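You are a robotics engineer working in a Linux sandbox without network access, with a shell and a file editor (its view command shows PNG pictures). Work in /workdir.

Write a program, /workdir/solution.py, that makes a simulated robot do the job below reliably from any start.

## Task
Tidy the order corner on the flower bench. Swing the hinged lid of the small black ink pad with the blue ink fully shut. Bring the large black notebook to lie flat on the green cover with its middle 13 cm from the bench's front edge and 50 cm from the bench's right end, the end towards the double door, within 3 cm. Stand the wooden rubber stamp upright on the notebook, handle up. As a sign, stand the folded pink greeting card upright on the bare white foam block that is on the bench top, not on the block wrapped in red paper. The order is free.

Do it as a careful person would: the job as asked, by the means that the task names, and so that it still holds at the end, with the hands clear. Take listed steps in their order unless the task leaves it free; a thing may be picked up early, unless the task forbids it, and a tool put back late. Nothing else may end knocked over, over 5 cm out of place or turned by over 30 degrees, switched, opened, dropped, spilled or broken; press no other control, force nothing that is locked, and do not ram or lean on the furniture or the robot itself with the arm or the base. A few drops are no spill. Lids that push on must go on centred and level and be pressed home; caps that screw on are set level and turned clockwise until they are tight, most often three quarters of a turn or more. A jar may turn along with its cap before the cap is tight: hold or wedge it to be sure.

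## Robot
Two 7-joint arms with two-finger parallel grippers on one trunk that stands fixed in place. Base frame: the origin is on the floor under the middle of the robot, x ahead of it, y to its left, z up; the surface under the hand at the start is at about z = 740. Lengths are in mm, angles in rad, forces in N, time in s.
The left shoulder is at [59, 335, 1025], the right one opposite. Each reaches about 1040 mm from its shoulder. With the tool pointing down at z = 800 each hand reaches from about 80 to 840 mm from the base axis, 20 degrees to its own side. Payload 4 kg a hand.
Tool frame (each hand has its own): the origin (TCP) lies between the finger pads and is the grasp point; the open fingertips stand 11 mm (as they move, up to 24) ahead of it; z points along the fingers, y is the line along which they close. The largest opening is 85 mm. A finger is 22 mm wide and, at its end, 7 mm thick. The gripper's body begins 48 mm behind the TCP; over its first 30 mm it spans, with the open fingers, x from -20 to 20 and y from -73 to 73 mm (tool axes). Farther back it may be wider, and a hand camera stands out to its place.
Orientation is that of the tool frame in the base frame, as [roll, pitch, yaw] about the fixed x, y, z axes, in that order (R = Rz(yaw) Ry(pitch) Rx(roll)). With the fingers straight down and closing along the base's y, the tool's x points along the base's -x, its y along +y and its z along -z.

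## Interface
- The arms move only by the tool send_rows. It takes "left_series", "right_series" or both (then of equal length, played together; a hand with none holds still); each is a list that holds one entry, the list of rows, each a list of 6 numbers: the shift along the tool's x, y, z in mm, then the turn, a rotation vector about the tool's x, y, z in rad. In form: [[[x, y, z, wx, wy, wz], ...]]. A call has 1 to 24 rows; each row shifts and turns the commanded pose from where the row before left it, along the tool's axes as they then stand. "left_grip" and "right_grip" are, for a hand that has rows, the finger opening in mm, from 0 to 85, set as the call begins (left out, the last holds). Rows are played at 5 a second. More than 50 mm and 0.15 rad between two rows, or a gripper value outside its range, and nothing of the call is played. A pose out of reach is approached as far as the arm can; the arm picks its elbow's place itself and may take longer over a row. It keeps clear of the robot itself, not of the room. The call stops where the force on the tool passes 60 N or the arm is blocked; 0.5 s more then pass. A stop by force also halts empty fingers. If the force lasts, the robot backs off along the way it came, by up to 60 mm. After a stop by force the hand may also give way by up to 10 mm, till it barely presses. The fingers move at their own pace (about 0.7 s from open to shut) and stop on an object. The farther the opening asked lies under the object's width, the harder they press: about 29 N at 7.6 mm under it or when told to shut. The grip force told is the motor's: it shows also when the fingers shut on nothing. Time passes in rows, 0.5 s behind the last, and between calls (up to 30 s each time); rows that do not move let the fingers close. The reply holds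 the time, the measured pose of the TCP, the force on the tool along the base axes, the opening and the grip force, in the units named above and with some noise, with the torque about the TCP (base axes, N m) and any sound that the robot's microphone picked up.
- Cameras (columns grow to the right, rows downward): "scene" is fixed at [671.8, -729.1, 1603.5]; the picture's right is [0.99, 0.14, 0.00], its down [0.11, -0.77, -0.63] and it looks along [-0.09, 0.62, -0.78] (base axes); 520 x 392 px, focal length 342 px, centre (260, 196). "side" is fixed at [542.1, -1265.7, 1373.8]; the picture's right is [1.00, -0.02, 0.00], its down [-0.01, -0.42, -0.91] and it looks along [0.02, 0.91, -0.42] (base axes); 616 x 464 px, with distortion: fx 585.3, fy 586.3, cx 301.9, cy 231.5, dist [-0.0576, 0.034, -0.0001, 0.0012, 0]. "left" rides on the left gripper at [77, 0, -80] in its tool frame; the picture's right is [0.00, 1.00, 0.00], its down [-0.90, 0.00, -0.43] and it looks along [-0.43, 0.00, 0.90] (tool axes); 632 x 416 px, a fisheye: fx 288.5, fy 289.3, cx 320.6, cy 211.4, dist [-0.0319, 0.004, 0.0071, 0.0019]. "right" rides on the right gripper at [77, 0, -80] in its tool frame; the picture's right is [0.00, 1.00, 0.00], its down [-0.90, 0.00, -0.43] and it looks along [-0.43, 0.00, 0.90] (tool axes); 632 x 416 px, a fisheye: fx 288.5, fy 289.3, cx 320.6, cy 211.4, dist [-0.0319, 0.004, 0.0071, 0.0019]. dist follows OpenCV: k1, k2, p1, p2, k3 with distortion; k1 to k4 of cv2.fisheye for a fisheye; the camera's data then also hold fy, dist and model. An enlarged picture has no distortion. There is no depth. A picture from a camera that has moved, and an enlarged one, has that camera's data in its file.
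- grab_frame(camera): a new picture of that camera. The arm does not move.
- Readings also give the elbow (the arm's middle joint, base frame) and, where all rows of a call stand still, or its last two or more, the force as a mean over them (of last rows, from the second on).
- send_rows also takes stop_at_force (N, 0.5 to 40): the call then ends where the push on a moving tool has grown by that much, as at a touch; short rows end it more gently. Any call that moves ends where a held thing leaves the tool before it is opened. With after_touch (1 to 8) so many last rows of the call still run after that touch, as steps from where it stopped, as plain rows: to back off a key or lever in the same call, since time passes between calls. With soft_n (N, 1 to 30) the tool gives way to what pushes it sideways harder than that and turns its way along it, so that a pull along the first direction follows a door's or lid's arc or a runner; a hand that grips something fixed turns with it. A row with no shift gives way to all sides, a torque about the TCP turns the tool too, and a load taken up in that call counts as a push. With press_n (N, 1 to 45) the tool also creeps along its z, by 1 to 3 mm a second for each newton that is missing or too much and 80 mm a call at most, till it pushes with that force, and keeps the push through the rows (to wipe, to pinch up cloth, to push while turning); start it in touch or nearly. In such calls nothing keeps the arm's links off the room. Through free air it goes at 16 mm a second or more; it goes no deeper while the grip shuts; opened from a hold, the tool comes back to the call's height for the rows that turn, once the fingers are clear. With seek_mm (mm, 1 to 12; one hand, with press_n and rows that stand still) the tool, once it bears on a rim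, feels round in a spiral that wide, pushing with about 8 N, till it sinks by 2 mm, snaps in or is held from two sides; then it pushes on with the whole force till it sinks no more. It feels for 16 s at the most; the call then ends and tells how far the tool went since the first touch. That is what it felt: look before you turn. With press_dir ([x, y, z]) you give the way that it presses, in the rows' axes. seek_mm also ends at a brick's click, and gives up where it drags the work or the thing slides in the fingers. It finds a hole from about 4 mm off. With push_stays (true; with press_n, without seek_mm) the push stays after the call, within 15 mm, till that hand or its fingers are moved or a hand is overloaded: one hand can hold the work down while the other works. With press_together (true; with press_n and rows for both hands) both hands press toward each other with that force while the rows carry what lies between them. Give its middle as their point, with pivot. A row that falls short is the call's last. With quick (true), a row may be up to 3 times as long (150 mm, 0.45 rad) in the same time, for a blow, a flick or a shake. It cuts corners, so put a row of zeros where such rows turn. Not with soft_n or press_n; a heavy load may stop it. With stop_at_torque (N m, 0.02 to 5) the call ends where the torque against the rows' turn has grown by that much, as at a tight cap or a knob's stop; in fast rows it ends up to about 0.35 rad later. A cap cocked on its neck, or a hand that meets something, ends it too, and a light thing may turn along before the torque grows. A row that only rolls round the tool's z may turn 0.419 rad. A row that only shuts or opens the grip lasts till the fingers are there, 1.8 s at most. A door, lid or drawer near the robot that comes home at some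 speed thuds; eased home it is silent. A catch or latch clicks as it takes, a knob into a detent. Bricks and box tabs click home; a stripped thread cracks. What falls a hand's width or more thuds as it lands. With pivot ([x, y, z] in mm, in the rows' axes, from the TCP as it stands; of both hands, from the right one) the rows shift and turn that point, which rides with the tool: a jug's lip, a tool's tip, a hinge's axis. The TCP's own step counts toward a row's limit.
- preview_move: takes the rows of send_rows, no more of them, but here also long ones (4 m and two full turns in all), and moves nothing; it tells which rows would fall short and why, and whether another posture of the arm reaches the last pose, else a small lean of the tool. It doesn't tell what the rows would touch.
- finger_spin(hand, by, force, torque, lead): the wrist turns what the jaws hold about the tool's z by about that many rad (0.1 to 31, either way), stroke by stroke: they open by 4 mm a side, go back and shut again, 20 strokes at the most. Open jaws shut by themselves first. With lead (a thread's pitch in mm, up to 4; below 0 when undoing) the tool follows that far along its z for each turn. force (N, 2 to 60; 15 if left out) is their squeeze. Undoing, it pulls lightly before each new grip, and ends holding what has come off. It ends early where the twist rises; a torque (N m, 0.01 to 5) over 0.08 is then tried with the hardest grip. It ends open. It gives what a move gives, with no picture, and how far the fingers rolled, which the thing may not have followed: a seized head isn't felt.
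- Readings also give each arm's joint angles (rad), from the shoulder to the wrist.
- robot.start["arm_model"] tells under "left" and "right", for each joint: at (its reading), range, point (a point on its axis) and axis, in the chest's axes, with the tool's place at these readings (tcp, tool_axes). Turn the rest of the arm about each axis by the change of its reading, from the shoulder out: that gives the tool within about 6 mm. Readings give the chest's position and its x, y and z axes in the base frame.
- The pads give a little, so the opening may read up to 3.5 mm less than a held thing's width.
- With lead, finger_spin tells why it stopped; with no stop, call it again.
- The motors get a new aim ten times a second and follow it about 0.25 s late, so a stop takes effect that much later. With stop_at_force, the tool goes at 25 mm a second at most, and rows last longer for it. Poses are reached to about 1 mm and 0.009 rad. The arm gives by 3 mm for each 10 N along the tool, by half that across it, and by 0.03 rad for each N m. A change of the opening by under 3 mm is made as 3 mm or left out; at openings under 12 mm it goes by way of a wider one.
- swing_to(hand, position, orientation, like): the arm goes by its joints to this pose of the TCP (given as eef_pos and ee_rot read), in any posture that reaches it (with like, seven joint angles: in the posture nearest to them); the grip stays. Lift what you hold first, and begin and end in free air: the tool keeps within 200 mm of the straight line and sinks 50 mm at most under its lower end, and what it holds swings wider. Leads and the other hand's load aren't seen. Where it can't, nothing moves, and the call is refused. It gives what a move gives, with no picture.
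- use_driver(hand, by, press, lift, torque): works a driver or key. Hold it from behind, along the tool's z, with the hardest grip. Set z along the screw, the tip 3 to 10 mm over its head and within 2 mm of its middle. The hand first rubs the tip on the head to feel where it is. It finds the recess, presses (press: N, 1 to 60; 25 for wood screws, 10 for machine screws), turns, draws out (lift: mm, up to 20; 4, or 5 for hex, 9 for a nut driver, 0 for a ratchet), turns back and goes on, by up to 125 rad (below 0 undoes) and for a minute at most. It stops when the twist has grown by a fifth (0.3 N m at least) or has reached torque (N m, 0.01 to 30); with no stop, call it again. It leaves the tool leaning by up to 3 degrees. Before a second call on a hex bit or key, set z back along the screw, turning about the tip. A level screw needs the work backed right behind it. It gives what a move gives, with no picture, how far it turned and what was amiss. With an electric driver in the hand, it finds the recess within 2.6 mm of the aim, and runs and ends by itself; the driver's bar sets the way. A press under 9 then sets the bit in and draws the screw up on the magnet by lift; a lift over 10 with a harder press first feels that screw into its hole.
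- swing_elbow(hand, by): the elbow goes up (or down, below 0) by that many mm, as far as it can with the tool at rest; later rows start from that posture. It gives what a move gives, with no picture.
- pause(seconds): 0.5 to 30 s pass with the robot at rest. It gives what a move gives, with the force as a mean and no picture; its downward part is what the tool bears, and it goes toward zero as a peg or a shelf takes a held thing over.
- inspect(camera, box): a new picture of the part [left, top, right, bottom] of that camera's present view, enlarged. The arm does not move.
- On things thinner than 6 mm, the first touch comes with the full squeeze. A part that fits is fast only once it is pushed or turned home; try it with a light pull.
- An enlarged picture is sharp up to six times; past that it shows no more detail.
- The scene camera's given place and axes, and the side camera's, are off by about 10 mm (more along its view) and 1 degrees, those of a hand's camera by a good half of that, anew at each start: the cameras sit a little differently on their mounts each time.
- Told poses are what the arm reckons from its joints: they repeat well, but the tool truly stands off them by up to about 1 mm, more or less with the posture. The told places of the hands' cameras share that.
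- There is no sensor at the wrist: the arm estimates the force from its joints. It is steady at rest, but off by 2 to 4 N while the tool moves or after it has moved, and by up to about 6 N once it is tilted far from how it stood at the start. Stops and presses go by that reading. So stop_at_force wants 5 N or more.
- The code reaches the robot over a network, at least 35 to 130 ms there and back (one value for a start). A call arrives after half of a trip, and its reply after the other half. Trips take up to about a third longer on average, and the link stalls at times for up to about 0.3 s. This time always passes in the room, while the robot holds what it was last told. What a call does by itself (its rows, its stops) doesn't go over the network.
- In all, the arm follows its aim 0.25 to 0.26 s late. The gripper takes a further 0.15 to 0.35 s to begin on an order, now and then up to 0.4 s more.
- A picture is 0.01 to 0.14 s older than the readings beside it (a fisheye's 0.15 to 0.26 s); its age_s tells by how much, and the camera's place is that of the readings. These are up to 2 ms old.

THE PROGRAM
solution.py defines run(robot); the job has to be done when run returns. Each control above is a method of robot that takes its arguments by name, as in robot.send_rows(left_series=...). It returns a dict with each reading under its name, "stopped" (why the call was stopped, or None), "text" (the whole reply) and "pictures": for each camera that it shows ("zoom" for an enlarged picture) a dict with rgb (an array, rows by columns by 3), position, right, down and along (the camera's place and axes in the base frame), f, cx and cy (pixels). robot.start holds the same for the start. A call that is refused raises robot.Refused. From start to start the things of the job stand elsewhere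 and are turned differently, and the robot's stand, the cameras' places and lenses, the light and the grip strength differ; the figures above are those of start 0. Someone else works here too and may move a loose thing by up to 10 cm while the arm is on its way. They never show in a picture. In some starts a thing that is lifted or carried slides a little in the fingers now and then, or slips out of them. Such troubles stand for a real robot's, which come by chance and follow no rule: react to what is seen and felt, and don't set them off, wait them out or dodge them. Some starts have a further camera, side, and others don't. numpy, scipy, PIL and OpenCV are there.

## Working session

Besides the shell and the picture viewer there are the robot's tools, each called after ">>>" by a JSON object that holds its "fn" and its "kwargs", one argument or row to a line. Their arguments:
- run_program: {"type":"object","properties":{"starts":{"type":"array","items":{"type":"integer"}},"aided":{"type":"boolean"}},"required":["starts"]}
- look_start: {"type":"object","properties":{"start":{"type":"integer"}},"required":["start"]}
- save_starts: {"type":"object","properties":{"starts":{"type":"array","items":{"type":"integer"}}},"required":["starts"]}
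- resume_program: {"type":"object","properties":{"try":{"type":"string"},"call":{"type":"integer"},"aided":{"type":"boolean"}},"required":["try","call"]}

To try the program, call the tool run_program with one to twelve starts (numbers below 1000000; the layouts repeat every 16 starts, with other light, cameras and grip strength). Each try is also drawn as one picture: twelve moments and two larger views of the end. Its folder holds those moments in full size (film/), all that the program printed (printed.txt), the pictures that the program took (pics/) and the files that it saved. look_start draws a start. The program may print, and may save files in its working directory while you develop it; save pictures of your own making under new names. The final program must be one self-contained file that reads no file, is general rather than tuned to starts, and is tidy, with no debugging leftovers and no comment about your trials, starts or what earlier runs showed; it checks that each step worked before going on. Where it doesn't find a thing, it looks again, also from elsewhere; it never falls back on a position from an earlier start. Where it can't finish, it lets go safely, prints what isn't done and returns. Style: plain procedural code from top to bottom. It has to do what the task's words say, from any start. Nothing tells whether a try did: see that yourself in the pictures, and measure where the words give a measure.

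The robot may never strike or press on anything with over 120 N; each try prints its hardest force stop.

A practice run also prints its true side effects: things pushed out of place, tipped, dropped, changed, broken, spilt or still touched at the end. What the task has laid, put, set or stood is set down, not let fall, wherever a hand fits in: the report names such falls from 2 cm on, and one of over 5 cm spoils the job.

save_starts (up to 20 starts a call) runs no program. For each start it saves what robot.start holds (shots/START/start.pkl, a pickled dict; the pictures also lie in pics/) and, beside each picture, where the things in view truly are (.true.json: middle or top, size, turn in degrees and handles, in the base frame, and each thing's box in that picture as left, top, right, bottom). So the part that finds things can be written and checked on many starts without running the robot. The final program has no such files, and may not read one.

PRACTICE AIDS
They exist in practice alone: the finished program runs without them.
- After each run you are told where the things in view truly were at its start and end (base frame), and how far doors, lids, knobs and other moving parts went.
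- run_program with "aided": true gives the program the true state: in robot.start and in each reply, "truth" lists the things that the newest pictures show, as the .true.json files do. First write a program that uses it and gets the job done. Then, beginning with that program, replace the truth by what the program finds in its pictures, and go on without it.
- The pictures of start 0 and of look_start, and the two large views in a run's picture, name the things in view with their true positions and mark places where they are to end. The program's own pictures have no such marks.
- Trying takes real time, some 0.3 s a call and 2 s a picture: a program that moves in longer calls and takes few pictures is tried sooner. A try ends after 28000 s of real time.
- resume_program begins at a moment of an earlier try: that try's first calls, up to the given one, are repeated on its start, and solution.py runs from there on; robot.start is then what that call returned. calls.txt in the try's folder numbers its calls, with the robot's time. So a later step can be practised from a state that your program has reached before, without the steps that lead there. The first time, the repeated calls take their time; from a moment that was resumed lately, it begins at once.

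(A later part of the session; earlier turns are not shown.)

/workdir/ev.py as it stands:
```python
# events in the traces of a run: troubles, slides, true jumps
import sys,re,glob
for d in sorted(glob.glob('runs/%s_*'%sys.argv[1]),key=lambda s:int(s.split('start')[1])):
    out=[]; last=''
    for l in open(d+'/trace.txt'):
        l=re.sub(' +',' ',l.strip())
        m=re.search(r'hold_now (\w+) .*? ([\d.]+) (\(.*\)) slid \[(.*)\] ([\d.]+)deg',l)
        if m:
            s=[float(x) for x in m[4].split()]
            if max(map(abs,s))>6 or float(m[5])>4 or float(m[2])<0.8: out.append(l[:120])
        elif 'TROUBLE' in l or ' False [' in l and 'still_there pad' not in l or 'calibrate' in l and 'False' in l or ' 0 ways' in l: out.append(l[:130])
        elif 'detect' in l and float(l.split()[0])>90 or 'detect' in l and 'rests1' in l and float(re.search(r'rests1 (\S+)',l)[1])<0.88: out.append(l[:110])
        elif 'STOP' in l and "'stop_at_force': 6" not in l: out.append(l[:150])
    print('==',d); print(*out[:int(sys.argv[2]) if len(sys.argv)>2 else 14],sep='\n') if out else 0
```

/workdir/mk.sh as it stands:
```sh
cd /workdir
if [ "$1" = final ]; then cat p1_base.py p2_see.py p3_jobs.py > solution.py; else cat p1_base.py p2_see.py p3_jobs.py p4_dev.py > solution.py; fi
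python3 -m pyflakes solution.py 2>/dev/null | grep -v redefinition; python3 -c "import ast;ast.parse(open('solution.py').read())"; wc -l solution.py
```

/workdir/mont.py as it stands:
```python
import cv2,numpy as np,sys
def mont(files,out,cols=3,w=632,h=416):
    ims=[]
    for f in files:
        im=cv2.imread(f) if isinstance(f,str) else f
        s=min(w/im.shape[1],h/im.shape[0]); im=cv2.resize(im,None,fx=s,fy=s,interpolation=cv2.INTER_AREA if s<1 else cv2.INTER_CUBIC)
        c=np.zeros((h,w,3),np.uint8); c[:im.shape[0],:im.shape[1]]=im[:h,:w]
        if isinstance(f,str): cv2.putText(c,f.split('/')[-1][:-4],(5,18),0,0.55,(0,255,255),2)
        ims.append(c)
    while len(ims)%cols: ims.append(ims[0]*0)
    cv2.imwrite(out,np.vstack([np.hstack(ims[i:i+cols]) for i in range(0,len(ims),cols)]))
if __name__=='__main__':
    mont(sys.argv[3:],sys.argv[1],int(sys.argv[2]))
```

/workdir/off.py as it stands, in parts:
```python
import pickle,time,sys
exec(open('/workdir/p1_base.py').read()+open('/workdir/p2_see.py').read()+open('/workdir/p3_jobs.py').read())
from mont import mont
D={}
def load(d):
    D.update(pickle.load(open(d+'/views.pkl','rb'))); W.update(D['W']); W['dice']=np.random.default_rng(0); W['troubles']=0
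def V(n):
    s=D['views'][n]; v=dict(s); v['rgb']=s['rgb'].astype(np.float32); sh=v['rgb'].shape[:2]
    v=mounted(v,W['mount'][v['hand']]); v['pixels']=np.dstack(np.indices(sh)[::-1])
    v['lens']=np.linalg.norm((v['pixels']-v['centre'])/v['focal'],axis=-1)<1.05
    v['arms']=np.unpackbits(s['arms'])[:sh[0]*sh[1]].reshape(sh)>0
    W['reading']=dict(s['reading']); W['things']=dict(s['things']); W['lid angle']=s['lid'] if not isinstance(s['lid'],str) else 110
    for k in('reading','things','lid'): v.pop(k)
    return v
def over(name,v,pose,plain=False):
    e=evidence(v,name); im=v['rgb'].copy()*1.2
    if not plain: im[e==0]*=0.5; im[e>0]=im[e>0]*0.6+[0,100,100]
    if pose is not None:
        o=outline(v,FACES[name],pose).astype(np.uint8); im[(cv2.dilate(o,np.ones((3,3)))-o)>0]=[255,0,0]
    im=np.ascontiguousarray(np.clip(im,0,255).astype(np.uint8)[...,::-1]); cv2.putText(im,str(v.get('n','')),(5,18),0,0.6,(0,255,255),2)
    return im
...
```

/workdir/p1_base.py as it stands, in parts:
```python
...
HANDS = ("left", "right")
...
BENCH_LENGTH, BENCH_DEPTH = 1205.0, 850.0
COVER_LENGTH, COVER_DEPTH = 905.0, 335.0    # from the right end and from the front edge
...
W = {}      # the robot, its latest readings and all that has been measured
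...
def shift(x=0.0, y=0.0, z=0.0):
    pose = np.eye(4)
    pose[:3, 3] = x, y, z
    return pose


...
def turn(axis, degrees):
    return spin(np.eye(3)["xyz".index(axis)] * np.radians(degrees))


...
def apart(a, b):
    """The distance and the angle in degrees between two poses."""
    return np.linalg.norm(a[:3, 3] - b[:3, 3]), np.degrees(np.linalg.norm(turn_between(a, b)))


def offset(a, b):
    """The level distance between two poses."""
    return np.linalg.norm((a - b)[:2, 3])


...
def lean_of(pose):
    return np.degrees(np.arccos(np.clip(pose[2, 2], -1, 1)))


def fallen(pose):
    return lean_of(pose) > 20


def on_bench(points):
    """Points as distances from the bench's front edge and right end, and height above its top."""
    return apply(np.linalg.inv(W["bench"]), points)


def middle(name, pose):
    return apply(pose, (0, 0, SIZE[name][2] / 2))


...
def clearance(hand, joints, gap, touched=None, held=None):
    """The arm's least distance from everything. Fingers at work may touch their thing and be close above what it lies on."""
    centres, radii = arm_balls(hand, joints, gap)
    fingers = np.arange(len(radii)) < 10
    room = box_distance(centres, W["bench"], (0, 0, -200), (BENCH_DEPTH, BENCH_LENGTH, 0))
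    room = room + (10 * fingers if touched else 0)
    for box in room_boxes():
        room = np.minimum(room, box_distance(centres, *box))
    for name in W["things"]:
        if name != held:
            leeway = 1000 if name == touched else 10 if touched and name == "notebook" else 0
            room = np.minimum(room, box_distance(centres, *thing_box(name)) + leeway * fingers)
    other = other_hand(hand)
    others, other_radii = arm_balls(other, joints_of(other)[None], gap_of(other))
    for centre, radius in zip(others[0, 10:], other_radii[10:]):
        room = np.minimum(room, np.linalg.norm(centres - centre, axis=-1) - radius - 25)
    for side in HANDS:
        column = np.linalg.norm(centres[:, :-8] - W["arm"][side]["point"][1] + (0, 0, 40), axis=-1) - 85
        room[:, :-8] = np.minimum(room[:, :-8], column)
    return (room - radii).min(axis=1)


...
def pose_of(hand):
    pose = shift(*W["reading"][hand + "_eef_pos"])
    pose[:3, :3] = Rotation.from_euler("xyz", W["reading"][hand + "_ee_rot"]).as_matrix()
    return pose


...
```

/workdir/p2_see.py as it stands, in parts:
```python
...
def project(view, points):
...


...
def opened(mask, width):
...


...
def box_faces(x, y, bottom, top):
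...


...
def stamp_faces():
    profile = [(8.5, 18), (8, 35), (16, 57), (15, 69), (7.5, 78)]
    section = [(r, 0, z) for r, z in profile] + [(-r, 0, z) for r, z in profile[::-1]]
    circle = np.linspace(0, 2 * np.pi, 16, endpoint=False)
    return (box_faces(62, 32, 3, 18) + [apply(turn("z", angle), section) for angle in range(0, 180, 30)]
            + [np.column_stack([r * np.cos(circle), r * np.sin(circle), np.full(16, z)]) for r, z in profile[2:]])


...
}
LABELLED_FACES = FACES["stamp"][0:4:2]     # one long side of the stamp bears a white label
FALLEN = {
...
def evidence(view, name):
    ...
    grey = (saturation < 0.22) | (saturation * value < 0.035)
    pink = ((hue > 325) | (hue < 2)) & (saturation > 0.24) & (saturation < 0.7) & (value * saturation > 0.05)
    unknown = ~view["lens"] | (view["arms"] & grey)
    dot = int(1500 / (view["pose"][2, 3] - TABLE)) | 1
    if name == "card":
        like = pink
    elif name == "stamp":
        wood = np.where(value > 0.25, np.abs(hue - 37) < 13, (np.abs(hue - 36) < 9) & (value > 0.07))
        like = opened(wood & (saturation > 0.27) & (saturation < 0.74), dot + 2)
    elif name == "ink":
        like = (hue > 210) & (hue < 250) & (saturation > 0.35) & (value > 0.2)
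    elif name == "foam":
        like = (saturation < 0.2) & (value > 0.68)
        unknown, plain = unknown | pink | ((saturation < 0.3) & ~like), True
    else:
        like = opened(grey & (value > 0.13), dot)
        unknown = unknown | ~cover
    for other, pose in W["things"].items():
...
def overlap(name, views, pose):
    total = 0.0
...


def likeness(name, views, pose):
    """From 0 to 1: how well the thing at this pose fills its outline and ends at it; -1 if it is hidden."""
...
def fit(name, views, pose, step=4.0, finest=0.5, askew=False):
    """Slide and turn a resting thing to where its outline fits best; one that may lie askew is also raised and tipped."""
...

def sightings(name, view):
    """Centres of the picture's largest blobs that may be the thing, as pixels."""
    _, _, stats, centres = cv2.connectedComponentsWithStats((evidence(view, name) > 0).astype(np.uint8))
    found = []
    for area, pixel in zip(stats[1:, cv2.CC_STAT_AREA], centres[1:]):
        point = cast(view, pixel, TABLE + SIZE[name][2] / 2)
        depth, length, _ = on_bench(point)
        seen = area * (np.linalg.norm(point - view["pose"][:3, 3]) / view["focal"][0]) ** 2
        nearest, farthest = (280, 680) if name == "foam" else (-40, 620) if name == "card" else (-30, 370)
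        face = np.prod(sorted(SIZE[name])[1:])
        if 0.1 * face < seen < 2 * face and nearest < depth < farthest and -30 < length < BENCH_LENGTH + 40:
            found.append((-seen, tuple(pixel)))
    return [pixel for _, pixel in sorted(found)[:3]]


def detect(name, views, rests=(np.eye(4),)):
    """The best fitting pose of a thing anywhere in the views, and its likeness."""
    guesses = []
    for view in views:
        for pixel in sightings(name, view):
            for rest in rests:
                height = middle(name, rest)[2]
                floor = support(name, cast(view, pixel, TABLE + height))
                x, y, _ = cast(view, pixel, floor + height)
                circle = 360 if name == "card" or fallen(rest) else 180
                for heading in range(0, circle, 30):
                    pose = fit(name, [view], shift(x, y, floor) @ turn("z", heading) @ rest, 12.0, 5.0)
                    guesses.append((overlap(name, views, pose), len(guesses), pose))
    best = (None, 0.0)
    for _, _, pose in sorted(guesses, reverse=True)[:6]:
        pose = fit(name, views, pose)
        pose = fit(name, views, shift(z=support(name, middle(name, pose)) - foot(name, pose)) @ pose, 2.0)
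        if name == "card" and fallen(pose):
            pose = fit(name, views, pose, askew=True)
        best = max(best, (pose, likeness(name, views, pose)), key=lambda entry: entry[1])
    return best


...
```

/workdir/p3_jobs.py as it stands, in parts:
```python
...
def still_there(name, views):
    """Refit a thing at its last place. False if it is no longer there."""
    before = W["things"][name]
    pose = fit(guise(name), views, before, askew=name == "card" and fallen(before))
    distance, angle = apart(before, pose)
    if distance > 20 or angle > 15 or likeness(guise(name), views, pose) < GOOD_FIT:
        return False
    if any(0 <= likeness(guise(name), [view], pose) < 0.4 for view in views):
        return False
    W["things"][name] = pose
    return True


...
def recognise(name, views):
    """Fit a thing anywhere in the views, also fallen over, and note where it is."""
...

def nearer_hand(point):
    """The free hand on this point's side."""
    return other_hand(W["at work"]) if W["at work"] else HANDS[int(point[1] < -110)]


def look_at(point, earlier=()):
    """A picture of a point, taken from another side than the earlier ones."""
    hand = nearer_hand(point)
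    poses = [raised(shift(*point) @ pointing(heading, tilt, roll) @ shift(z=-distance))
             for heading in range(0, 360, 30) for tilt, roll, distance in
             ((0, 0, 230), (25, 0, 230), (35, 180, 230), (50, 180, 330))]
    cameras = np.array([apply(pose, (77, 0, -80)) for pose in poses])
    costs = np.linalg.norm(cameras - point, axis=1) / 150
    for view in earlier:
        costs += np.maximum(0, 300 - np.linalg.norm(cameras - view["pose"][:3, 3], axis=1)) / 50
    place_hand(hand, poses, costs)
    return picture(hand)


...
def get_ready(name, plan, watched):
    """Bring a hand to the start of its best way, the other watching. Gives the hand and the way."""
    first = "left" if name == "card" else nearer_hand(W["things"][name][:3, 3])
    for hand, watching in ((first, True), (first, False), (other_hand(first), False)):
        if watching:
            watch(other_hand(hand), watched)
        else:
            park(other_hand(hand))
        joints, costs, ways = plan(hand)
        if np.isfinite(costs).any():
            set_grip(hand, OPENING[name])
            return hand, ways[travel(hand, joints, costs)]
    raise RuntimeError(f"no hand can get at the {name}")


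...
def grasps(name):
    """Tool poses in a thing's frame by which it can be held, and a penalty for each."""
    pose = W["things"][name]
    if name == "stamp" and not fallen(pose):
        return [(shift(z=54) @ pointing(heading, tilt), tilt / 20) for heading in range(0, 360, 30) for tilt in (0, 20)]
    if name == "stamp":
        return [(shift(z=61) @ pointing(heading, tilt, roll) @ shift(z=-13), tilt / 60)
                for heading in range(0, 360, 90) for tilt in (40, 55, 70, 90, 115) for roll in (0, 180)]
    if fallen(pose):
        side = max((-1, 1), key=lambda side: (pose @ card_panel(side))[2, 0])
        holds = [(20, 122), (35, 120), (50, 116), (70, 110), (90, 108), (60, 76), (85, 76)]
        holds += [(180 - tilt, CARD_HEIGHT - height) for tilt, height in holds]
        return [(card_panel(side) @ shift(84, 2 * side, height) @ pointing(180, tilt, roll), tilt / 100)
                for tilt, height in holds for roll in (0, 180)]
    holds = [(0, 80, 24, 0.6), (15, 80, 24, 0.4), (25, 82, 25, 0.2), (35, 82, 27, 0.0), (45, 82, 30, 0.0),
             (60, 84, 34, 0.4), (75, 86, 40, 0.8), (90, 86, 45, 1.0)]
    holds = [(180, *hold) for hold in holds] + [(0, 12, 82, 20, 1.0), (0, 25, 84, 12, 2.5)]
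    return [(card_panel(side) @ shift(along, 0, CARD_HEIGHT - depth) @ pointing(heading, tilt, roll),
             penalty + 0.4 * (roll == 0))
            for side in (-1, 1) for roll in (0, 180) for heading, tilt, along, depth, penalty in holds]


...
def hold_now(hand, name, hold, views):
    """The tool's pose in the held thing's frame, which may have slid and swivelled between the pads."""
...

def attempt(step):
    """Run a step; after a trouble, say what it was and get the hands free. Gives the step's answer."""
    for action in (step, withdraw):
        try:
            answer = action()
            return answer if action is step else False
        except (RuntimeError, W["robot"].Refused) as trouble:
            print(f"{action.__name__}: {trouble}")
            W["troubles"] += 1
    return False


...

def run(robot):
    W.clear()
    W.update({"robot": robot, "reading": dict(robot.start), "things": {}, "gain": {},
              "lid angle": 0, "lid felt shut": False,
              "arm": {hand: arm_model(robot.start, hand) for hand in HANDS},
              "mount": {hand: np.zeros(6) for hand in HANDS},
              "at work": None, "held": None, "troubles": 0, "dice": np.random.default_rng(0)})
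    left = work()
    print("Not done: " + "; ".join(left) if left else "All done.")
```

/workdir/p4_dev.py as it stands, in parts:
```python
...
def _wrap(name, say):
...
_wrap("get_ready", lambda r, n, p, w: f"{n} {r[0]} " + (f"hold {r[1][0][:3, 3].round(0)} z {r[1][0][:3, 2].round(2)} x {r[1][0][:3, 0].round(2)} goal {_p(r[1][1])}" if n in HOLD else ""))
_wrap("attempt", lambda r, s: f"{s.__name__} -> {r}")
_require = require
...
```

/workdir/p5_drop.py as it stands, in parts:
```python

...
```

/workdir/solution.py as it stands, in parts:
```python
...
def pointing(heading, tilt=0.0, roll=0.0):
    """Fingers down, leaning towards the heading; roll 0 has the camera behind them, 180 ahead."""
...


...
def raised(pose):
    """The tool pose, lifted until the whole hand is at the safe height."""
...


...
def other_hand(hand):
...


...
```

View /workdir/v/a.png

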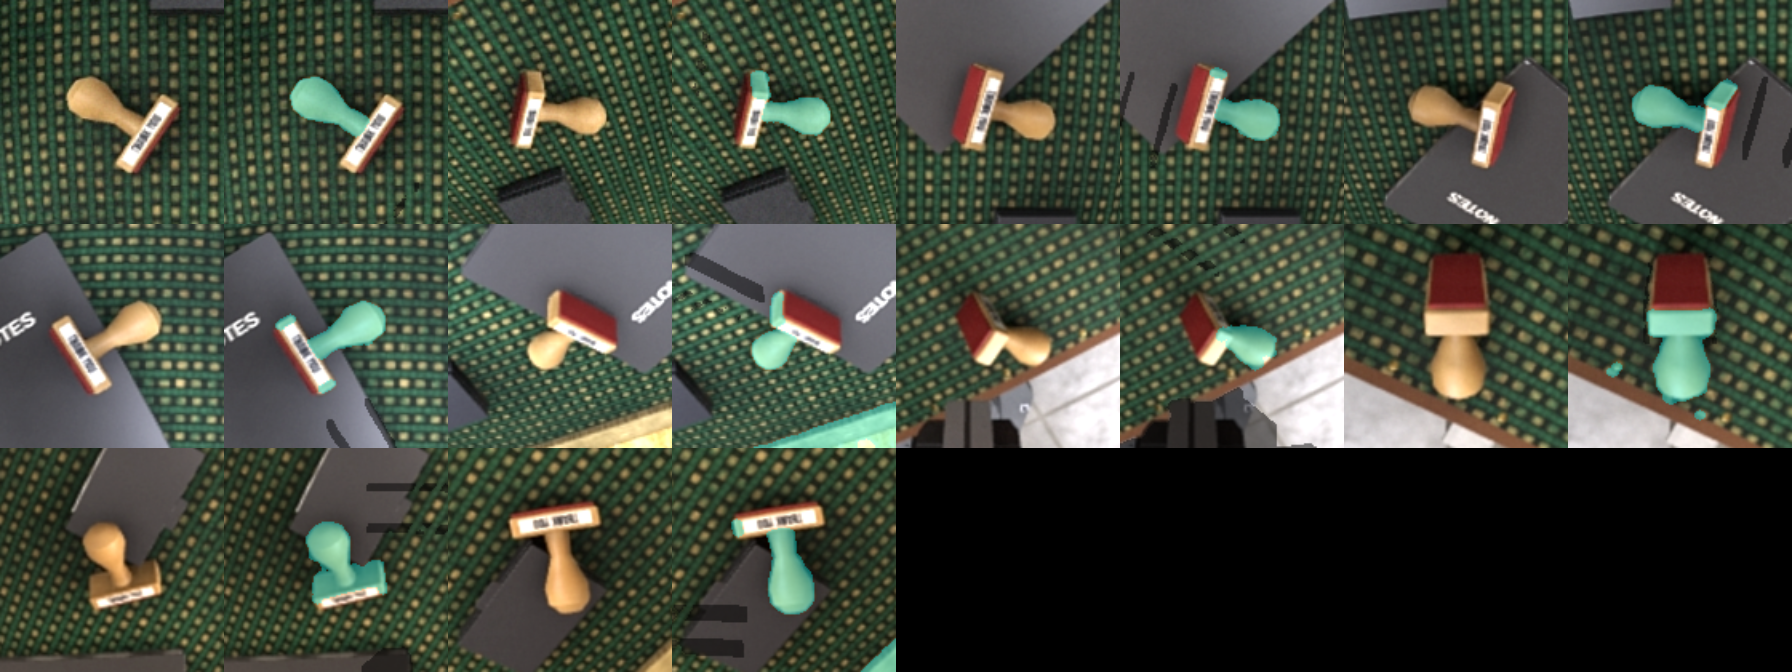

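```bash
cd /workdir; python3 - <<'E'
def sub(s,old,new):
    assert s.count(old)==1,(s.count(old),old); return s.replace(old,new)
s=open('p2_see.py').read()
s=sub(s,'''        like = opened(wood & (saturation > 0.27) & (saturation < 0.74), dot + 2)
''','''        wood &= (saturation > 0.27) & (saturation < 0.74)
        rubber = ((hue > 345) | (hue < 10)) & (saturation > 0.5) & (value > 0.1)
        label = ~opened(~((saturation < 0.3) & (value > 0.62) & cover), 2 * dot + 1)
        like = opened(wood | label | rubber & cover, dot + 2)
''')
s=sub(s,'''return (box_faces(62, 32, 3, 18) + [''','''return (box_faces(62, 32, 1, 18) + [''')
s=sub(s,"# one long side of the stamp bears a white label","# the stamp's long sides bear labels, which look grey in the shade")
s=sub(s,'''def sightings(name, view):''','''def may_be_at(name, point):
    """Whether a point is on the part of the bench where that thing can be."""
    depth, length, _ = on_bench(point)
    nearest, farthest = {"foam": (280, 680), "card": (-40, 620)}.get(name, (-30, COVER_DEPTH + 10))
    return nearest < depth < farthest and -30 < length < BENCH_LENGTH + 40


def sightings(name, view):''')
s=sub(s,'''        depth, length, _ = on_bench(point)
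        seen =''','''        seen =''')
s=sub(s,'''        nearest, farthest = (280, 680) if name == "foam" else (-40, 620) if name == "card" else (-30, 370)
''','')
s=sub(s,'''and nearest < depth < farthest and -30 < length < BENCH_LENGTH + 40:
            found''','''and may_be_at(name, point):
            found''')
s=sub(s,'''                    guesses.append((overlap(name, views, pose), len(guesses), pose))
''','''                    if may_be_at(name, middle(name, pose)):
                        guesses.append((overlap(name, views, pose), len(guesses), pose))
''')
s=sub(s,'''        if name == "card" and fallen(pose):
            pose = fit(name, views, pose, askew=True)
        best = max(best, (pose, likeness(name, views, pose)), key=lambda entry: entry[1])
''','''        if fallen(pose):
            pose = fit(name, views, pose, askew=True)
        if may_be_at(name, middle(name, pose)):
            best = max(best, (pose, likeness(name, views, pose)), key=lambda entry: entry[1])
''')
open('p2_see.py','w').write(s)
s=open('p3_jobs.py').read()
s=sub(s,'askew=name == "card" and fallen(before))','askew=fallen(before))')
open('p3_jobs.py','w').write(s)
s=open('p1_base.py').read()
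s=sub(s,'''leeway = 1000 if name == touched else 10 if touched and name == "notebook" else 0''','''leeway = 1000 if name == touched else 6 if touched else 0''')
s=sub(s,"Fingers at work may touch their thing and be close above what it lies on.","Fingers at work may touch their thing and come close to others.")
open('p1_base.py','w').write(s)
E
cat > t3.py <<'E'
from off import *
ims=[]
for d,ns in (('103',(74,75)),('104',(78,79)),('106',(116,117)),('107',(76,77)),('111',(119,120))):
    load('runs/013_start'+d); vs=[V(n) for n in ns]; t0=time.time()
    c={'103':(465,-395,756,89),'104':(547,-166,762,104),'106':(552,-97,762,104),'107':(440,-371,763,107),'111':(566,-251,770,63)}[d]
    up=detect('stamp',vs); ok=recognise('stamp',vs); p=W['things']['stamp']
    print(d,'upright %.2f'%up[1],ok,'%.2f'%likeness('stamp',vs,p),middle('stamp',p).round(),round(lean_of(p)),'true',c,'%.0fs'%(time.time()-t0))
    for v in vs:
        u=np.clip(project(v,np.array(c[:3],float)).astype(int),[70,70],[560,345]); sl=np.s_[u[1]-70:u[1]+70,u[0]-70:u[0]+70]
        ims.append(cv2.resize(over('stamp',v,p)[sl],None,fx=1.6,fy=1.6))
cv2.imwrite('v/a.png',np.vstack([np.hstack(ims[i::2]) for i in range(2)]))
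E
python3 t3.py
```

```text
103 upright 0.55 True 0.92 [ 464. -394.  755.] 87 true (465, -395, 756, 89) 7s
104 upright 0.52 True 0.91 [ 549. -166.  760.] 97 true (547, -166, 762, 104) 4s
106 upright 0.61 True 0.94 [554. -99. 761.] 98 true (552, -97, 762, 104) 4s
107 upright 0.53 True 0.88 [ 438. -372.  763.] 104 true (440, -371, 763, 107) 4s
111 upright 0.72 True 0.98 [ 567. -253.  768.] 66 true (566, -251, 770, 63) 3s
```

View /workdir/v/a.png

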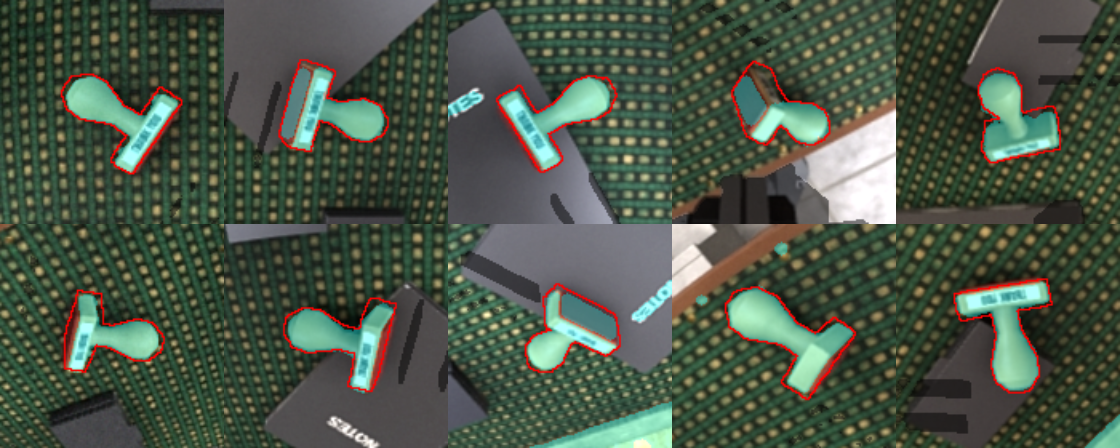

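```bash
cd /workdir; python3 - <<'E'
def sub(s,old,new):
    assert s.count(old)==1,(s.count(old),old); return s.replace(old,new)
s=open('p2_see.py').read()
s=sub(s,'''        rubber = ((hue > 345) | (hue < 10)) & (saturation > 0.5) & (value > 0.1)
        label = ~opened(~((saturation < 0.3) & (value > 0.62) & cover), 2 * dot + 1)
        like = opened(wood | label | rubber & cover, dot + 2)
''','''        rubber = ((hue > 345) | (hue < 25)) & (saturation > 0.45) & (value > 0.1) & cover
        label = ~opened(~((saturation < 0.3) & (value > 0.62) & cover), 2 * dot + 1)
        like, unknown = opened(wood | rubber | label, dot + 2), unknown | label
''')
open('p2_see.py','w').write(s)
E
python3 t3.py
cat > t4.py <<'E'
from off import *
import re,glob
for d in sorted(glob.glob('runs/009_*'))+sorted(glob.glob('runs/010_*')):
    load(d); L=[];E=[];H=[]; bad=[]
    for l in open(d+'/trace.txt'):
        m=re.search(r'(still_there|hold_now) stamp \[([\d, ]+)\] (True|False|[\d.]+)',l)
        if not m or m[3]=='False': continue
        ns=eval('['+m[2]+']'); vs=[V(n) for n in ns]; old=D['views'][min(ns[-1]+1,len(D['views'])-1)]['things']['stamp']
        if m[1]=='still_there':
            ok=still_there('stamp',vs); p=W['things']['stamp']; L.append(likeness('stamp',vs,p)); E.append(offset(p,old))
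            if not ok: bad.append(ns)
        elif len(ns)==2:
            hand=min(HANDS,key=lambda h:apart(pose_of(h),W['things']['stamp'])[0]); t=pose_of(hand)
            nums=[float(x) for x in re.search(r'\((\S+) (\S+) (\S+) h(\S+)',l).groups()]; old=shift(*nums[:3])@turn('z',nums[3])
            h=np.linalg.inv(old)@t; h2=hold_now(hand,'stamp',h,vs); H.append((*apart(h,h2),likeness('stamp',vs,W['things']['stamp'])))
    print(d[-12:],'min like %.2f'%min(L),'max shift %.1f'%max(E),bad,'hold',np.max(H,axis=0)[:2].round(1),np.min(H,axis=0)[2].round(2))
E
python3 t4.py
```

```text
103 upright 0.52 True 0.98 [ 466. -396.  756.] 89 true (465, -395, 756, 89) 7s
104 upright 0.57 True 0.99 [ 547. -166.  761.] 99 true (547, -166, 762, 104) 5s
106 upright 0.61 True 0.98 [552. -97. 763.] 102 true (552, -97, 762, 104) 5s
107 upright 0.58 True 0.96 [ 440. -371.  764.] 106 true (440, -371, 763, 107) 4s
111 upright 0.76 True 0.96 [ 567. -252.  766.] 66 true (566, -251, 770, 63) 3s
/009_start11 min like 0.98 max shift 2.1 [] hold [2.2 1.6] 0.92
/009_start12 min like 0.97 max shift 1.1 [] hold [2.  1.7] 0.89
/009_start13 min like 0.98 max shift 1.5 [] hold [4.  4.6] 0.94
/009_start14 min like 0.92 max shift 2.2 [] hold [2. 3.] 0.94
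/009_start15 min like 0.97 max shift 4.0 [] hold [ 7.7 10.5] 0.9
/009_start16 min like 0.97 max shift 1.1 [] hold [3.7 3.5] 0.94
/009_start17 min like 0.98 max shift 1.8 [] hold [3.2 2.5] 0.91
/009_start18 min like 0.97 max shift 2.1 [] hold [3. 2.] 0.95
s/009_start6 min like 0.96 max shift 1.5 [] hold [4.  3.6] 0.96
s/009_start7 min like 0.96 max shift 1.4 [] hold [1.6 1.1] 0.85
010_start100 min like 0.95 max shift 2.1 [] hold [3.2 2.1] 0.83
010_start101 min like 0.98 max shift 1.5 [] hold [1.4 2.1] 0.96
010_start102 min like 0.96 max shift 1.5 [] hold [2.2 3. ] 0.97
010_start103 min like 0.95 max shift 1.0 [] hold [2.8 1. ] 0.85
010_start104 min like 0.97 max shift 1.8 [] hold [3.2 3.2] 0.92
010_start105 min like 0.97 max shift 1.5 [] hold [3.7 4.7] 0.87
010_start106 min like 0.97 max shift 2.0 [] hold [4.5 4.7] 0.95
010_start107 min like 0.94 max shift 1.6 [] hold [1.4 1.8] 0.95
010_start108 min like 0.98 max shift 1.0 [] hold [2.2 2. ] 0.9
010_start109 min like 0.98 max shift 1.1 [] hold [7.2 8. ] 0.95
010_start110 min like 0.90 max shift 1.1 [] hold [10.1 10.5] 0.9
010_start111 min like 0.97 max shift 3.2 [] hold [4.5 4.5] 0.95
```

```bash
cd /workdir; for s in 101 103 104 106 107 111; do echo == $s; sed -n '/PRACTICE DROP card/,/stand_card -> True/p' runs/013_start$s/trace.txt | grep "TRUE card\|get_ready\|TROUBLE\|rests2" | awk '/TRUE/{if(!g)t=$0; next} /get_ready/{if(t)print t; t=""} {print}' | sed -e 's/  */ /g' -e 's/get_ready card/GR/'| cut -d' ' -f4- | cut -c1-130 ; done; sed -n '/PRACTICE DROP card/,/stand_card -> True/p' runs/013_start106/trace.txt | grep -A12 -B22 "held thing left" | sed -e 's/  */ /g' | cut -c1-130 | grep -v "travel" | head -40
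```

```text
== 101
detect card [32, 33] rests2 1.00 (735.6 489.3 761.6 h-106 l93) [2.4s]
TRUE card [660.0, 497.0, 751.0, -108.0, 86.0] 
GR left hold [ 30. -25. 108.] z [-0.96 0.28 0. ] x [ 0. -0. 1.] goal (861.2 328.2 786.0 h-116 l0) [2.4s]
== 103
TRUE card [551.0, 547.0, 814.0, -66.0, 0.0] 
GR left hold [ 28. -23. 123.] z [-0.41 0.12 -0.91] x [-0.87 0.25 0.42] goal (810.7 280.6 786.0 h-120 l0) [3.1s]
== 104
TRUE card [516.0, 412.0, 814.0, 109.0, 1.0] 
GR left hold [ 28. 23. 123.] z [-0.41 -0.12 -0.91] x [-0.87 -0.25 0.42] goal (864.5 222.0 786.0 h135 l0) [3.2s]
== 106
detect card [36, 37] rests2 1.00 (743.9 394.7 760.6 h101 l90) [2.3s]
TRUE card [815.0, 415.0, 776.0, 102.0, 92.0] 
GR left hold [30. 25. 28.] z [-0.55 -0.16 0.82] x [0.79 0.23 0.57] goal (677.5 406.2 760.4 h-150 l90) 
TRUE card [639.0, 470.0, 768.0, -152.0, 90.0] 
GR left hold [ 30. 25. 116.] z [-0.74 -0.21 -0.64] x [ 0.62 0.18 -0.77] goal (862.8 277.2 786.0 h-162 l0) [1.8s]
!!!! TROUBLE the card is not where it was like 1.00
detect card [61, 62] rests2 1.00 (737.4 480.4 753.6 h-153 l90) [3.4s]
TRUE card [700.0, 545.0, 768.0, -153.0, 90.0] 
GR left hold [ 30. 25. 110.] z [-0.9 -0.26 -0.34] x [ 0.33 0.09 -0.94] goal (863.8 274.6 786.0 h-163 l0) [2.3s]
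!!!! TROUBLE the left hand was stopped: stopped in row 7 (left hand): the held thing left the tool; the commanded pose is now the 
detect card [74, 75] rests2 1.00 (759.0 495.3 755.6 h-162 l91) [2.1s]
TRUE card [733.0, 564.0, 768.0, -162.0, 90.0] 
GR left hold [ 30. 25. 108.] z [-0.96 -0.28 0. ] x [-0. -0. -1.] goal (863.5 275.3 786.0 h-152 l0) [1.6s]
TRUE card [861.0, 274.0, 860.0, -167.0, 0.0] 
get_ready notebook left 
get_ready stamp right hold [ 0. 0. 54.] z [ 0. -0. -1.] x [-0.87 0.5 -0. ] goal (514.4 -29.0 753.0 h-143 l0) [4.4s]
get_ready stamp left hold [ 0. 0. 54.] z [-0.3 -0.17 -0.94] x [ 0.81 0.47 -0.34] goal (514.9 -27.0 753.0 h85 l0) [1.7s]
!!!! TROUBLE the stamp is not where it was like 0.59
detect stamp [120, 121] rests2 0.47 (563.3 -108.8 775.6 h81 l108) 
detect stamp [121, 122] rests2 0.90 (713.1 -178.5 775.6 h111 l108) 
get_ready stamp right hold [ 0. 0. 54.] z [ 0. 0. -1.] x [-0. -1. -0.] goal (514.9 -27.0 753.0 h-98 l0) [3.9s]
!!!! TROUBLE the stamp is not where it was like 0.67
detect stamp [125, 126] rests2 0.70 (528.3 -68.3 775.6 h127 l108) 
detect stamp [126, 127] rests2 0.81 (533.4 -61.7 756.0 h29 l90) [1.6s]
get_ready stamp left hold [ 0. 12. 56.] z [-0. -0.91 0.42] x [-0. -0.42 -0.91] goal (524.8 189.5 756.0 h-60 l90) [2.8s]
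!!!! TROUBLE the stamp is not where it was like 0.36
get_ready stamp left hold [ 0. 0. 54.] z [-0. 0. -1.] x [ 1. -0. -0.] goal (515.4 -26.5 753.0 h109 l0) [3.4s]
!!!! TROUBLE the stamp is not where it was like 0.97
== 107
TRUE card [459.0, 329.0, 814.0, -113.0, 0.0] 
GR left hold [ 28. 23. 123.] z [-0.41 -0.12 -0.91] x [-0.87 -0.25 0.42] goal (861.2 276.7 786.0 h173 l0) [5.6s]
== 111
detect card [34, 35] rests2 1.00 (767.1 294.5 768.8 h-82 l95) [3.6s]
TRUE card [697.0, 274.0, 754.0, -84.0, 84.0] 
GR left hold [ 30. -25. 72.] z [-0.83 0.24 0.5 ] x [-0.48 0.14 -0.87] goal (517.5 329.8 754.6 h-90 l85) [2.2s]
TRUE card [592.0, 322.0, 746.0, -90.0, 90.0] 
GR left hold [ 30. -25. 38.] z [-0.9 0.26 0.34] x [-0.33 0.09 -0.94] goal (554.1 -24.2 754.7 h-150 l89) [3.9s]
TRUE card [582.0, -93.0, 747.0, -150.0, 89.0] 
GR left hold [ 30. -25. 76.] z [-0.96 0.27 -0.09] x [-0.08 0.02 1. ] goal (863.4 224.8 786.0 h-180 l0) [1.6s]
 329.8 #179 still_there card [61] False [0.08] (677.1 405.6 754.4 h-152 l90) 
 341.8 #183 detect card [61, 62] rests1 0.52 (669.2 546.7 740.0 h-79 l0) 
 341.8 #183 detect card [61, 62] rests2 1.00 (737.4 480.4 753.6 h-153 l90) [3.4s]
 348.9 #185 plan_transfer left card 41 ways [1.8s]
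 352.0 #186 send_rows left 4 {'left_grip': 20.0} [641.7, 373.8, 962.9] F [-1.9, 1.5, -0.3] gap 19.9 
 361.6 #190 get_ready card left hold [ 30. 25. 110.] z [-0.9 -0.26 -0.34] x [ 0.33 0.09 -0.94] goal (863.8 274.6 786.0 h-163 l0) [
 361.6 #192 still_there card [63, 64] True [1.0, 1.0] (736.9 479.9 754.6 h-153 l90) 
 367.4 #193 send_rows left 24 {'stop_at_force': 8} [593.5, 562.4, 828.9] F [-0.8, 1.6, 2.5] gap 19.9 
 367.4 #195 still_there card [65, 66] True [1.0, 1.0] (735.3 479.6 755.7 h-154 l90) 
 369.8 #196 send_rows left 8 {'stop_at_force': 8} [617.8, 565.9, 814.6] F [-1.8, 0.6, 1.9] gap 19.9 
 369.8 #198 still_there card [67, 68] True [1.0, 1.0] (734.3 479.6 756.2 h-154 l90) 
 372.3 #199 send_rows left 8 {'stop_at_force': 8} [642.2, 567.5, 801.3] F [-3.1, 2.1, 1.1] gap 19.9 
 372.3 #201 still_there card [69, 70] True [1.0, 1.0] (734.9 480.4 756.2 h-153 l90) 
 374.8 #202 send_rows left 8 {'stop_at_force': 8} [666.0, 568.8, 788.2] F [-1.8, 2.4, 1.1] gap 19.9 
 374.8 #204 still_there card [71, 72] True [0.99, 1.0] (734.9 480.4 756.2 h-153 l90) 
 376.9 #205 TRUE card [701.0, 545.0, 770.0, -153.0, 90.0] 
 376.9 #205 send_rows left 4 {'left_grip': 0.0} [666.0, 568.9, 788.4] F [-1.8, 2.3, 1.0] gap 1.2 
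 378.6 #206 TRUE card [733.0, 564.0, 768.0, -162.0, 90.0] 
 378.6 #206 send_rows left 7 {} [665.7, 568.9, 814.9] F [-0.7, 2.3, -0.3] gap 0.0 STOP stopped in row 7 (left hand): the held thin
 378.6 #206 !!!! TROUBLE the left hand was stopped: stopped in row 7 (left hand): the held thing left the tool; the commanded pose
 382.4 #208 send_rows left 11 {} [595.7, 564.5, 853.3] F [0.2, 2.1, 0.9] gap 0.0 
 384.1 #209 send_rows left 6 {} [595.3, 564.7, 935.0] F [-2.5, 1.7, 1.1] gap 0.0 
 384.1 #209 attempt stand_card -> False [9.9s]
 398.6 #215 still_there foam [73] True [1.0] (860.0 273.4 740.0 h127 l0) 
 402.5 #218 still_there card [74] False [0.38] (734.9 480.4 756.2 h-153 l90) 
 418.0 #223 detect card [74, 75] rests1 0.41 (719.5 512.5 740.0 h105 l0) 
 418.0 #223 detect card [74, 75] rests2 1.00 (759.0 495.3 755.6 h-162 l91) [2.1s]
 424.3 #225 plan_transfer left card 19 ways 
```

```bash
cd /workdir; sed -n '/PRACTICE DROP card/,/stand_card -> True/p' runs/013_start106/trace.txt | grep -B14 "card is not where" | sed -e 's/  */ /g' | cut -c1-130 | grep -v "travel"; grep -h "TRUE \(foam\|notebook\)" runs/013_start106/trace.txt runs/013_start111/trace.txt | sed -e 's/  */ /g' | head -12;  grep -h "TRUE pad" runs/013_start107/trace.txt | sed -e 's/  */ /g'
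```

```text
 277.5 #151 still_there foam [54] True [1.0] (859.0 275.9 740.0 h126 l0) 
 284.2 #154 still_there card [55] True [1.0] (676.5 406.3 752.7 h-152 l90) 
 286.4 #156 plan_transfer left card 15 ways 
 289.1 #157 send_rows left 4 {'left_grip': 20.0} [640.8, 469.9, 990.0] F [-0.2, 1.1, 1.4] gap 19.9 
 303.3 #162 get_ready card left hold [ 30. 25. 116.] z [-0.74 -0.21 -0.64] x [ 0.62 0.18 -0.77] goal (862.8 277.2 786.0 h-162 l0) 
 303.3 #164 still_there card [56, 57] True [1.0, 1.0] (677.1 405.6 754.4 h-152 l90) 
 309.2 #165 TRUE card [700.0, 545.0, 768.0, -153.0, 90.0] 
 309.2 #165 send_rows left 24 {'stop_at_force': 8} [528.0, 519.5, 819.1] F [-2.0, 1.6, 2.1] gap 19.9 
 310.1 #166 send_rows left 2 {'stop_at_force': 8} [528.0, 519.3, 819.1] F [-2.1, 1.4, 2.3] gap 19.9 
 310.1 #168 still_there card [58, 59] False [0.07, 0.07] (677.1 405.6 754.4 h-152 l90) 
 310.1 #168 !!!! TROUBLE the card is not where it was like 1.00
 0.0 #1 TRUE notebook [475.0, 61.0, 746.0, -60.0, 0.0] 
 0.0 #1 TRUE foam [859.0, 276.0, 763.0, -54.0, 0.0] 
 525.6 #290 TRUE notebook [514.0, -25.0, 746.0, -62.0, 0.0] 
 0.0 #1 TRUE notebook [553.0, 106.0, 746.0, -60.0, 0.0] 
 0.0 #1 TRUE foam [859.0, 226.0, 763.0, -54.0, 0.0] 
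 399.9 #237 TRUE foam [859.0, 226.0, 761.0, -54.0, 0.0] 
 401.8 #238 TRUE foam [859.0, 226.0, 763.0, -54.0, 0.0] 
 465.1 #272 TRUE notebook [512.0, -72.0, 746.0, -57.0, 0.0] 
 0.0 #1 TRUE pad [580.0, -260.0, 747.0, 0.0, 0.0] 
 751.5 #409 TRUE pad [582.0, -259.0, 747.0, -1.0, 0.0] 
```

```bash
cd /workdir; grep -B12 "no clear way" runs/013_start106/trace.txt | head -16 | sed -e 's/  */ /g' | cut -c1-200; cat > t5.py <<'E'
from off import *
load('runs/013_start106'); th=dict(W['things']); V(len(D['views'])-1); W['things']=th
import re
q=[eval(re.search(r'q (\[.*?\])',l)[1]) for l in open('runs/013_start106/trace.txt') if 'travel left' in l][-1]
print(q,{n:p[:3,3].round() for n,p in th.items()})
E
python3 t5.py
```

```text
1249.4 #646 travel left to [515.1, 294.3, 1022.9] q [-0.74, 0.63, -0.53, 1.52, -0.55, 1.36, -1.11] cost 1.1 of 54 
1249.4 #646 plan_transfer right stamp 6 ways 
1251.6 #647 send_rows right 4 {'right_grip': 60.0} [618.5, -291.2, 972.0] F [0.6, -1.9, 1.1] gap 60.4 
1257.2 #650 travel right to [539.9, -14.4, 939.6] q [0.92, 0.98, 0.18, 0.83, 0.41, 1.68, 1.03] cost 5.2 of 6 
1257.2 #650 get_ready stamp right hold [-12. 0. 65.] z [ 0.94 0. -0.34] x [0.34 0. 0.94] goal (515.4 -27.5 753.0 h-44 l0) 
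1257.2 #651 still_there stamp [183] False [0.24] (572.5 -127.7 788.6 h-74 l108) 
1257.2 #651 !!!! TROUBLE the stamp is not where it was like 0.80
1260.0 #652 send_rows right 11 {} [525.9, 33.4, 1002.1] F [-1.3, -0.9, 0.6] gap 60.0 
1261.2 #653 send_rows right 3 {} [526.2, 32.4, 1003.3] F [-0.9, -1.8, 0.9] gap 60.4 
1261.2 #653 attempt stand_stamp -> False [12.2s]
1272.7 #656 travel left to [641.9, 191.5, 958.7] q [-0.2, 1.23, -0.59, 0.45, -0.25, 1.9, 1.93] cost 5.2 of 3 
1272.7 #657 still_there notebook [184] True [0.88] (513.4 -26.5 740.0 h117 l0) 
1272.7 #657 !!!! TROUBLE no clear way for the left hand like 0.88
1272.7 #657 attempt stand_stamp -> False 
1275.6 #659 travel left to [640.1, 192.5, 958.5] q [-0.16, 1.2, -0.3, 0.47, -0.49, 1.92, 2.0] cost 5.5 of 4 
1275.6 #660 still_there notebook [185] True [0.86] (514.4 -27.0 740.0 h117 l0) 
[-0.16, 1.2, -0.3, 0.47, -0.49, 1.92, 2.0] {'foam': array([860., 276., 740.]), 'pad': array([ 580., -260.,  740.]), 'notebook': array([514., -27., 740.]), 'stamp': array([ 572., -128.,  789.]), 'card': array([863., 289., 786.])}
```

```bash
cd /workdir; python3 - <<'E'
def sub(s,old,new):
    assert s.count(old)==1,(s.count(old),old); return s.replace(old,new)
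s=open('p3_jobs.py').read()
s=sub(s,s[s.index('def nearer_hand('):s.index('''    poses = [raised(shift(*point) @ pointing(heading, tilt, roll) @ shift(z=-distance))
             for heading in range(0, 360, 30)''')],'''def hand_for(point):
    """The hand on this point's side."""
    return HANDS[int(point[1] < -110)]


def look_at(point, earlier=()):
    """A picture of a point, taken by a free hand from another side than the earlier ones."""
    hand = hand_for(point)
    if W["at work"]:
        hand = other_hand(W["at work"])
    elif offset(pose_of(other_hand(hand)), shift(*point)) < min(200, offset(pose_of(hand), shift(*point))):
        hand = other_hand(hand)
''')
s=sub(s,'nearer_hand(W["things"][name][:3, 3])','hand_for(W["things"][name][:3, 3])')
s=sub(s,s[s.index('def attempt('):s.index('def run(robot)')],'''def attempt(step, *arguments):
    """Run a step and give its answer. After a trouble, say what it was and give None."""
    try:
        return step(*arguments)
    except (RuntimeError, W["robot"].Refused) as trouble:
        print(f"{step.__name__}: {trouble}")
        W["troubles"] += 1
        return None


def park_both():
    for hand in HANDS + HANDS[:1]:
        attempt(park, hand)


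def persist(job):
    """Repeat a job until it sees its work done. Gives how often it had to act, or None if it gave up."""
    W["troubles"] = 0
    for count in range(6):
        done = attempt(job)
        if done:
            return count
        if done is None:
            attempt(withdraw)
            if W["troubles"] > 1:
                park_both()
    return None


def work():
    """Go round the jobs until a round finds nothing to do. Gives those that are not done."""
    jobs = {"shut the ink pad's lid": shut_lid, "stand the card on the foam block": stand_card,
            "lay the notebook in its place": lay_notebook, "stand the stamp on the notebook": stand_stamp}
    if persist(survey) is None:
        return list(jobs)
    for _ in range(3):
        counts = {words: persist(job) for words, job in jobs.items()}
        if all(count == 0 for count in counts.values()):
            break
    park_both()
    return [words for words, count in counts.items() if count is None]


''')
open('p3_jobs.py','w').write(s)
s=open('p4_dev.py').read()
s=sub(s,'_wrap("attempt", lambda r, s: f"{s.__name__} -> {r}")','_wrap("attempt", lambda r, s, *a: f"{s.__name__} -> {r}" if not a else "")')
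open('p4_dev.py','w').write(s)
s=open('ev.py').read()
s=sub(s,"or ' False [' in l and 'still_there pad' not in l","or ' False [' in l and 'still_there pad' not in l and 'attempt' not in l")
open('ev.py','w').write(s)
E
sh mk.sh; cat p5_drop.py >> solution.py
cat > dr.sh <<'E'
# what followed the practice drops
for d in runs/$1_*; do echo == $d; sed -n '/PRACTICE DROP/,$p' $d/trace.txt | grep "TRUE \(card\|stamp\)\|get_ready \(card\|stamp\)\|TROUBLE\|DROP" | awk '/TRUE/{t=$0; next} /get_ready/{if(t)print t; t=""} {print}' | sed -e 's/  */ /g' -e 's/get_ready/GR/' -e 's/ z \[.*\] goal/ goal/' | cut -d' ' -f4- | cut -c1-100 | grep -v DROP | head -${2:-10}; done
E
```

```text
1364 solution.py
```

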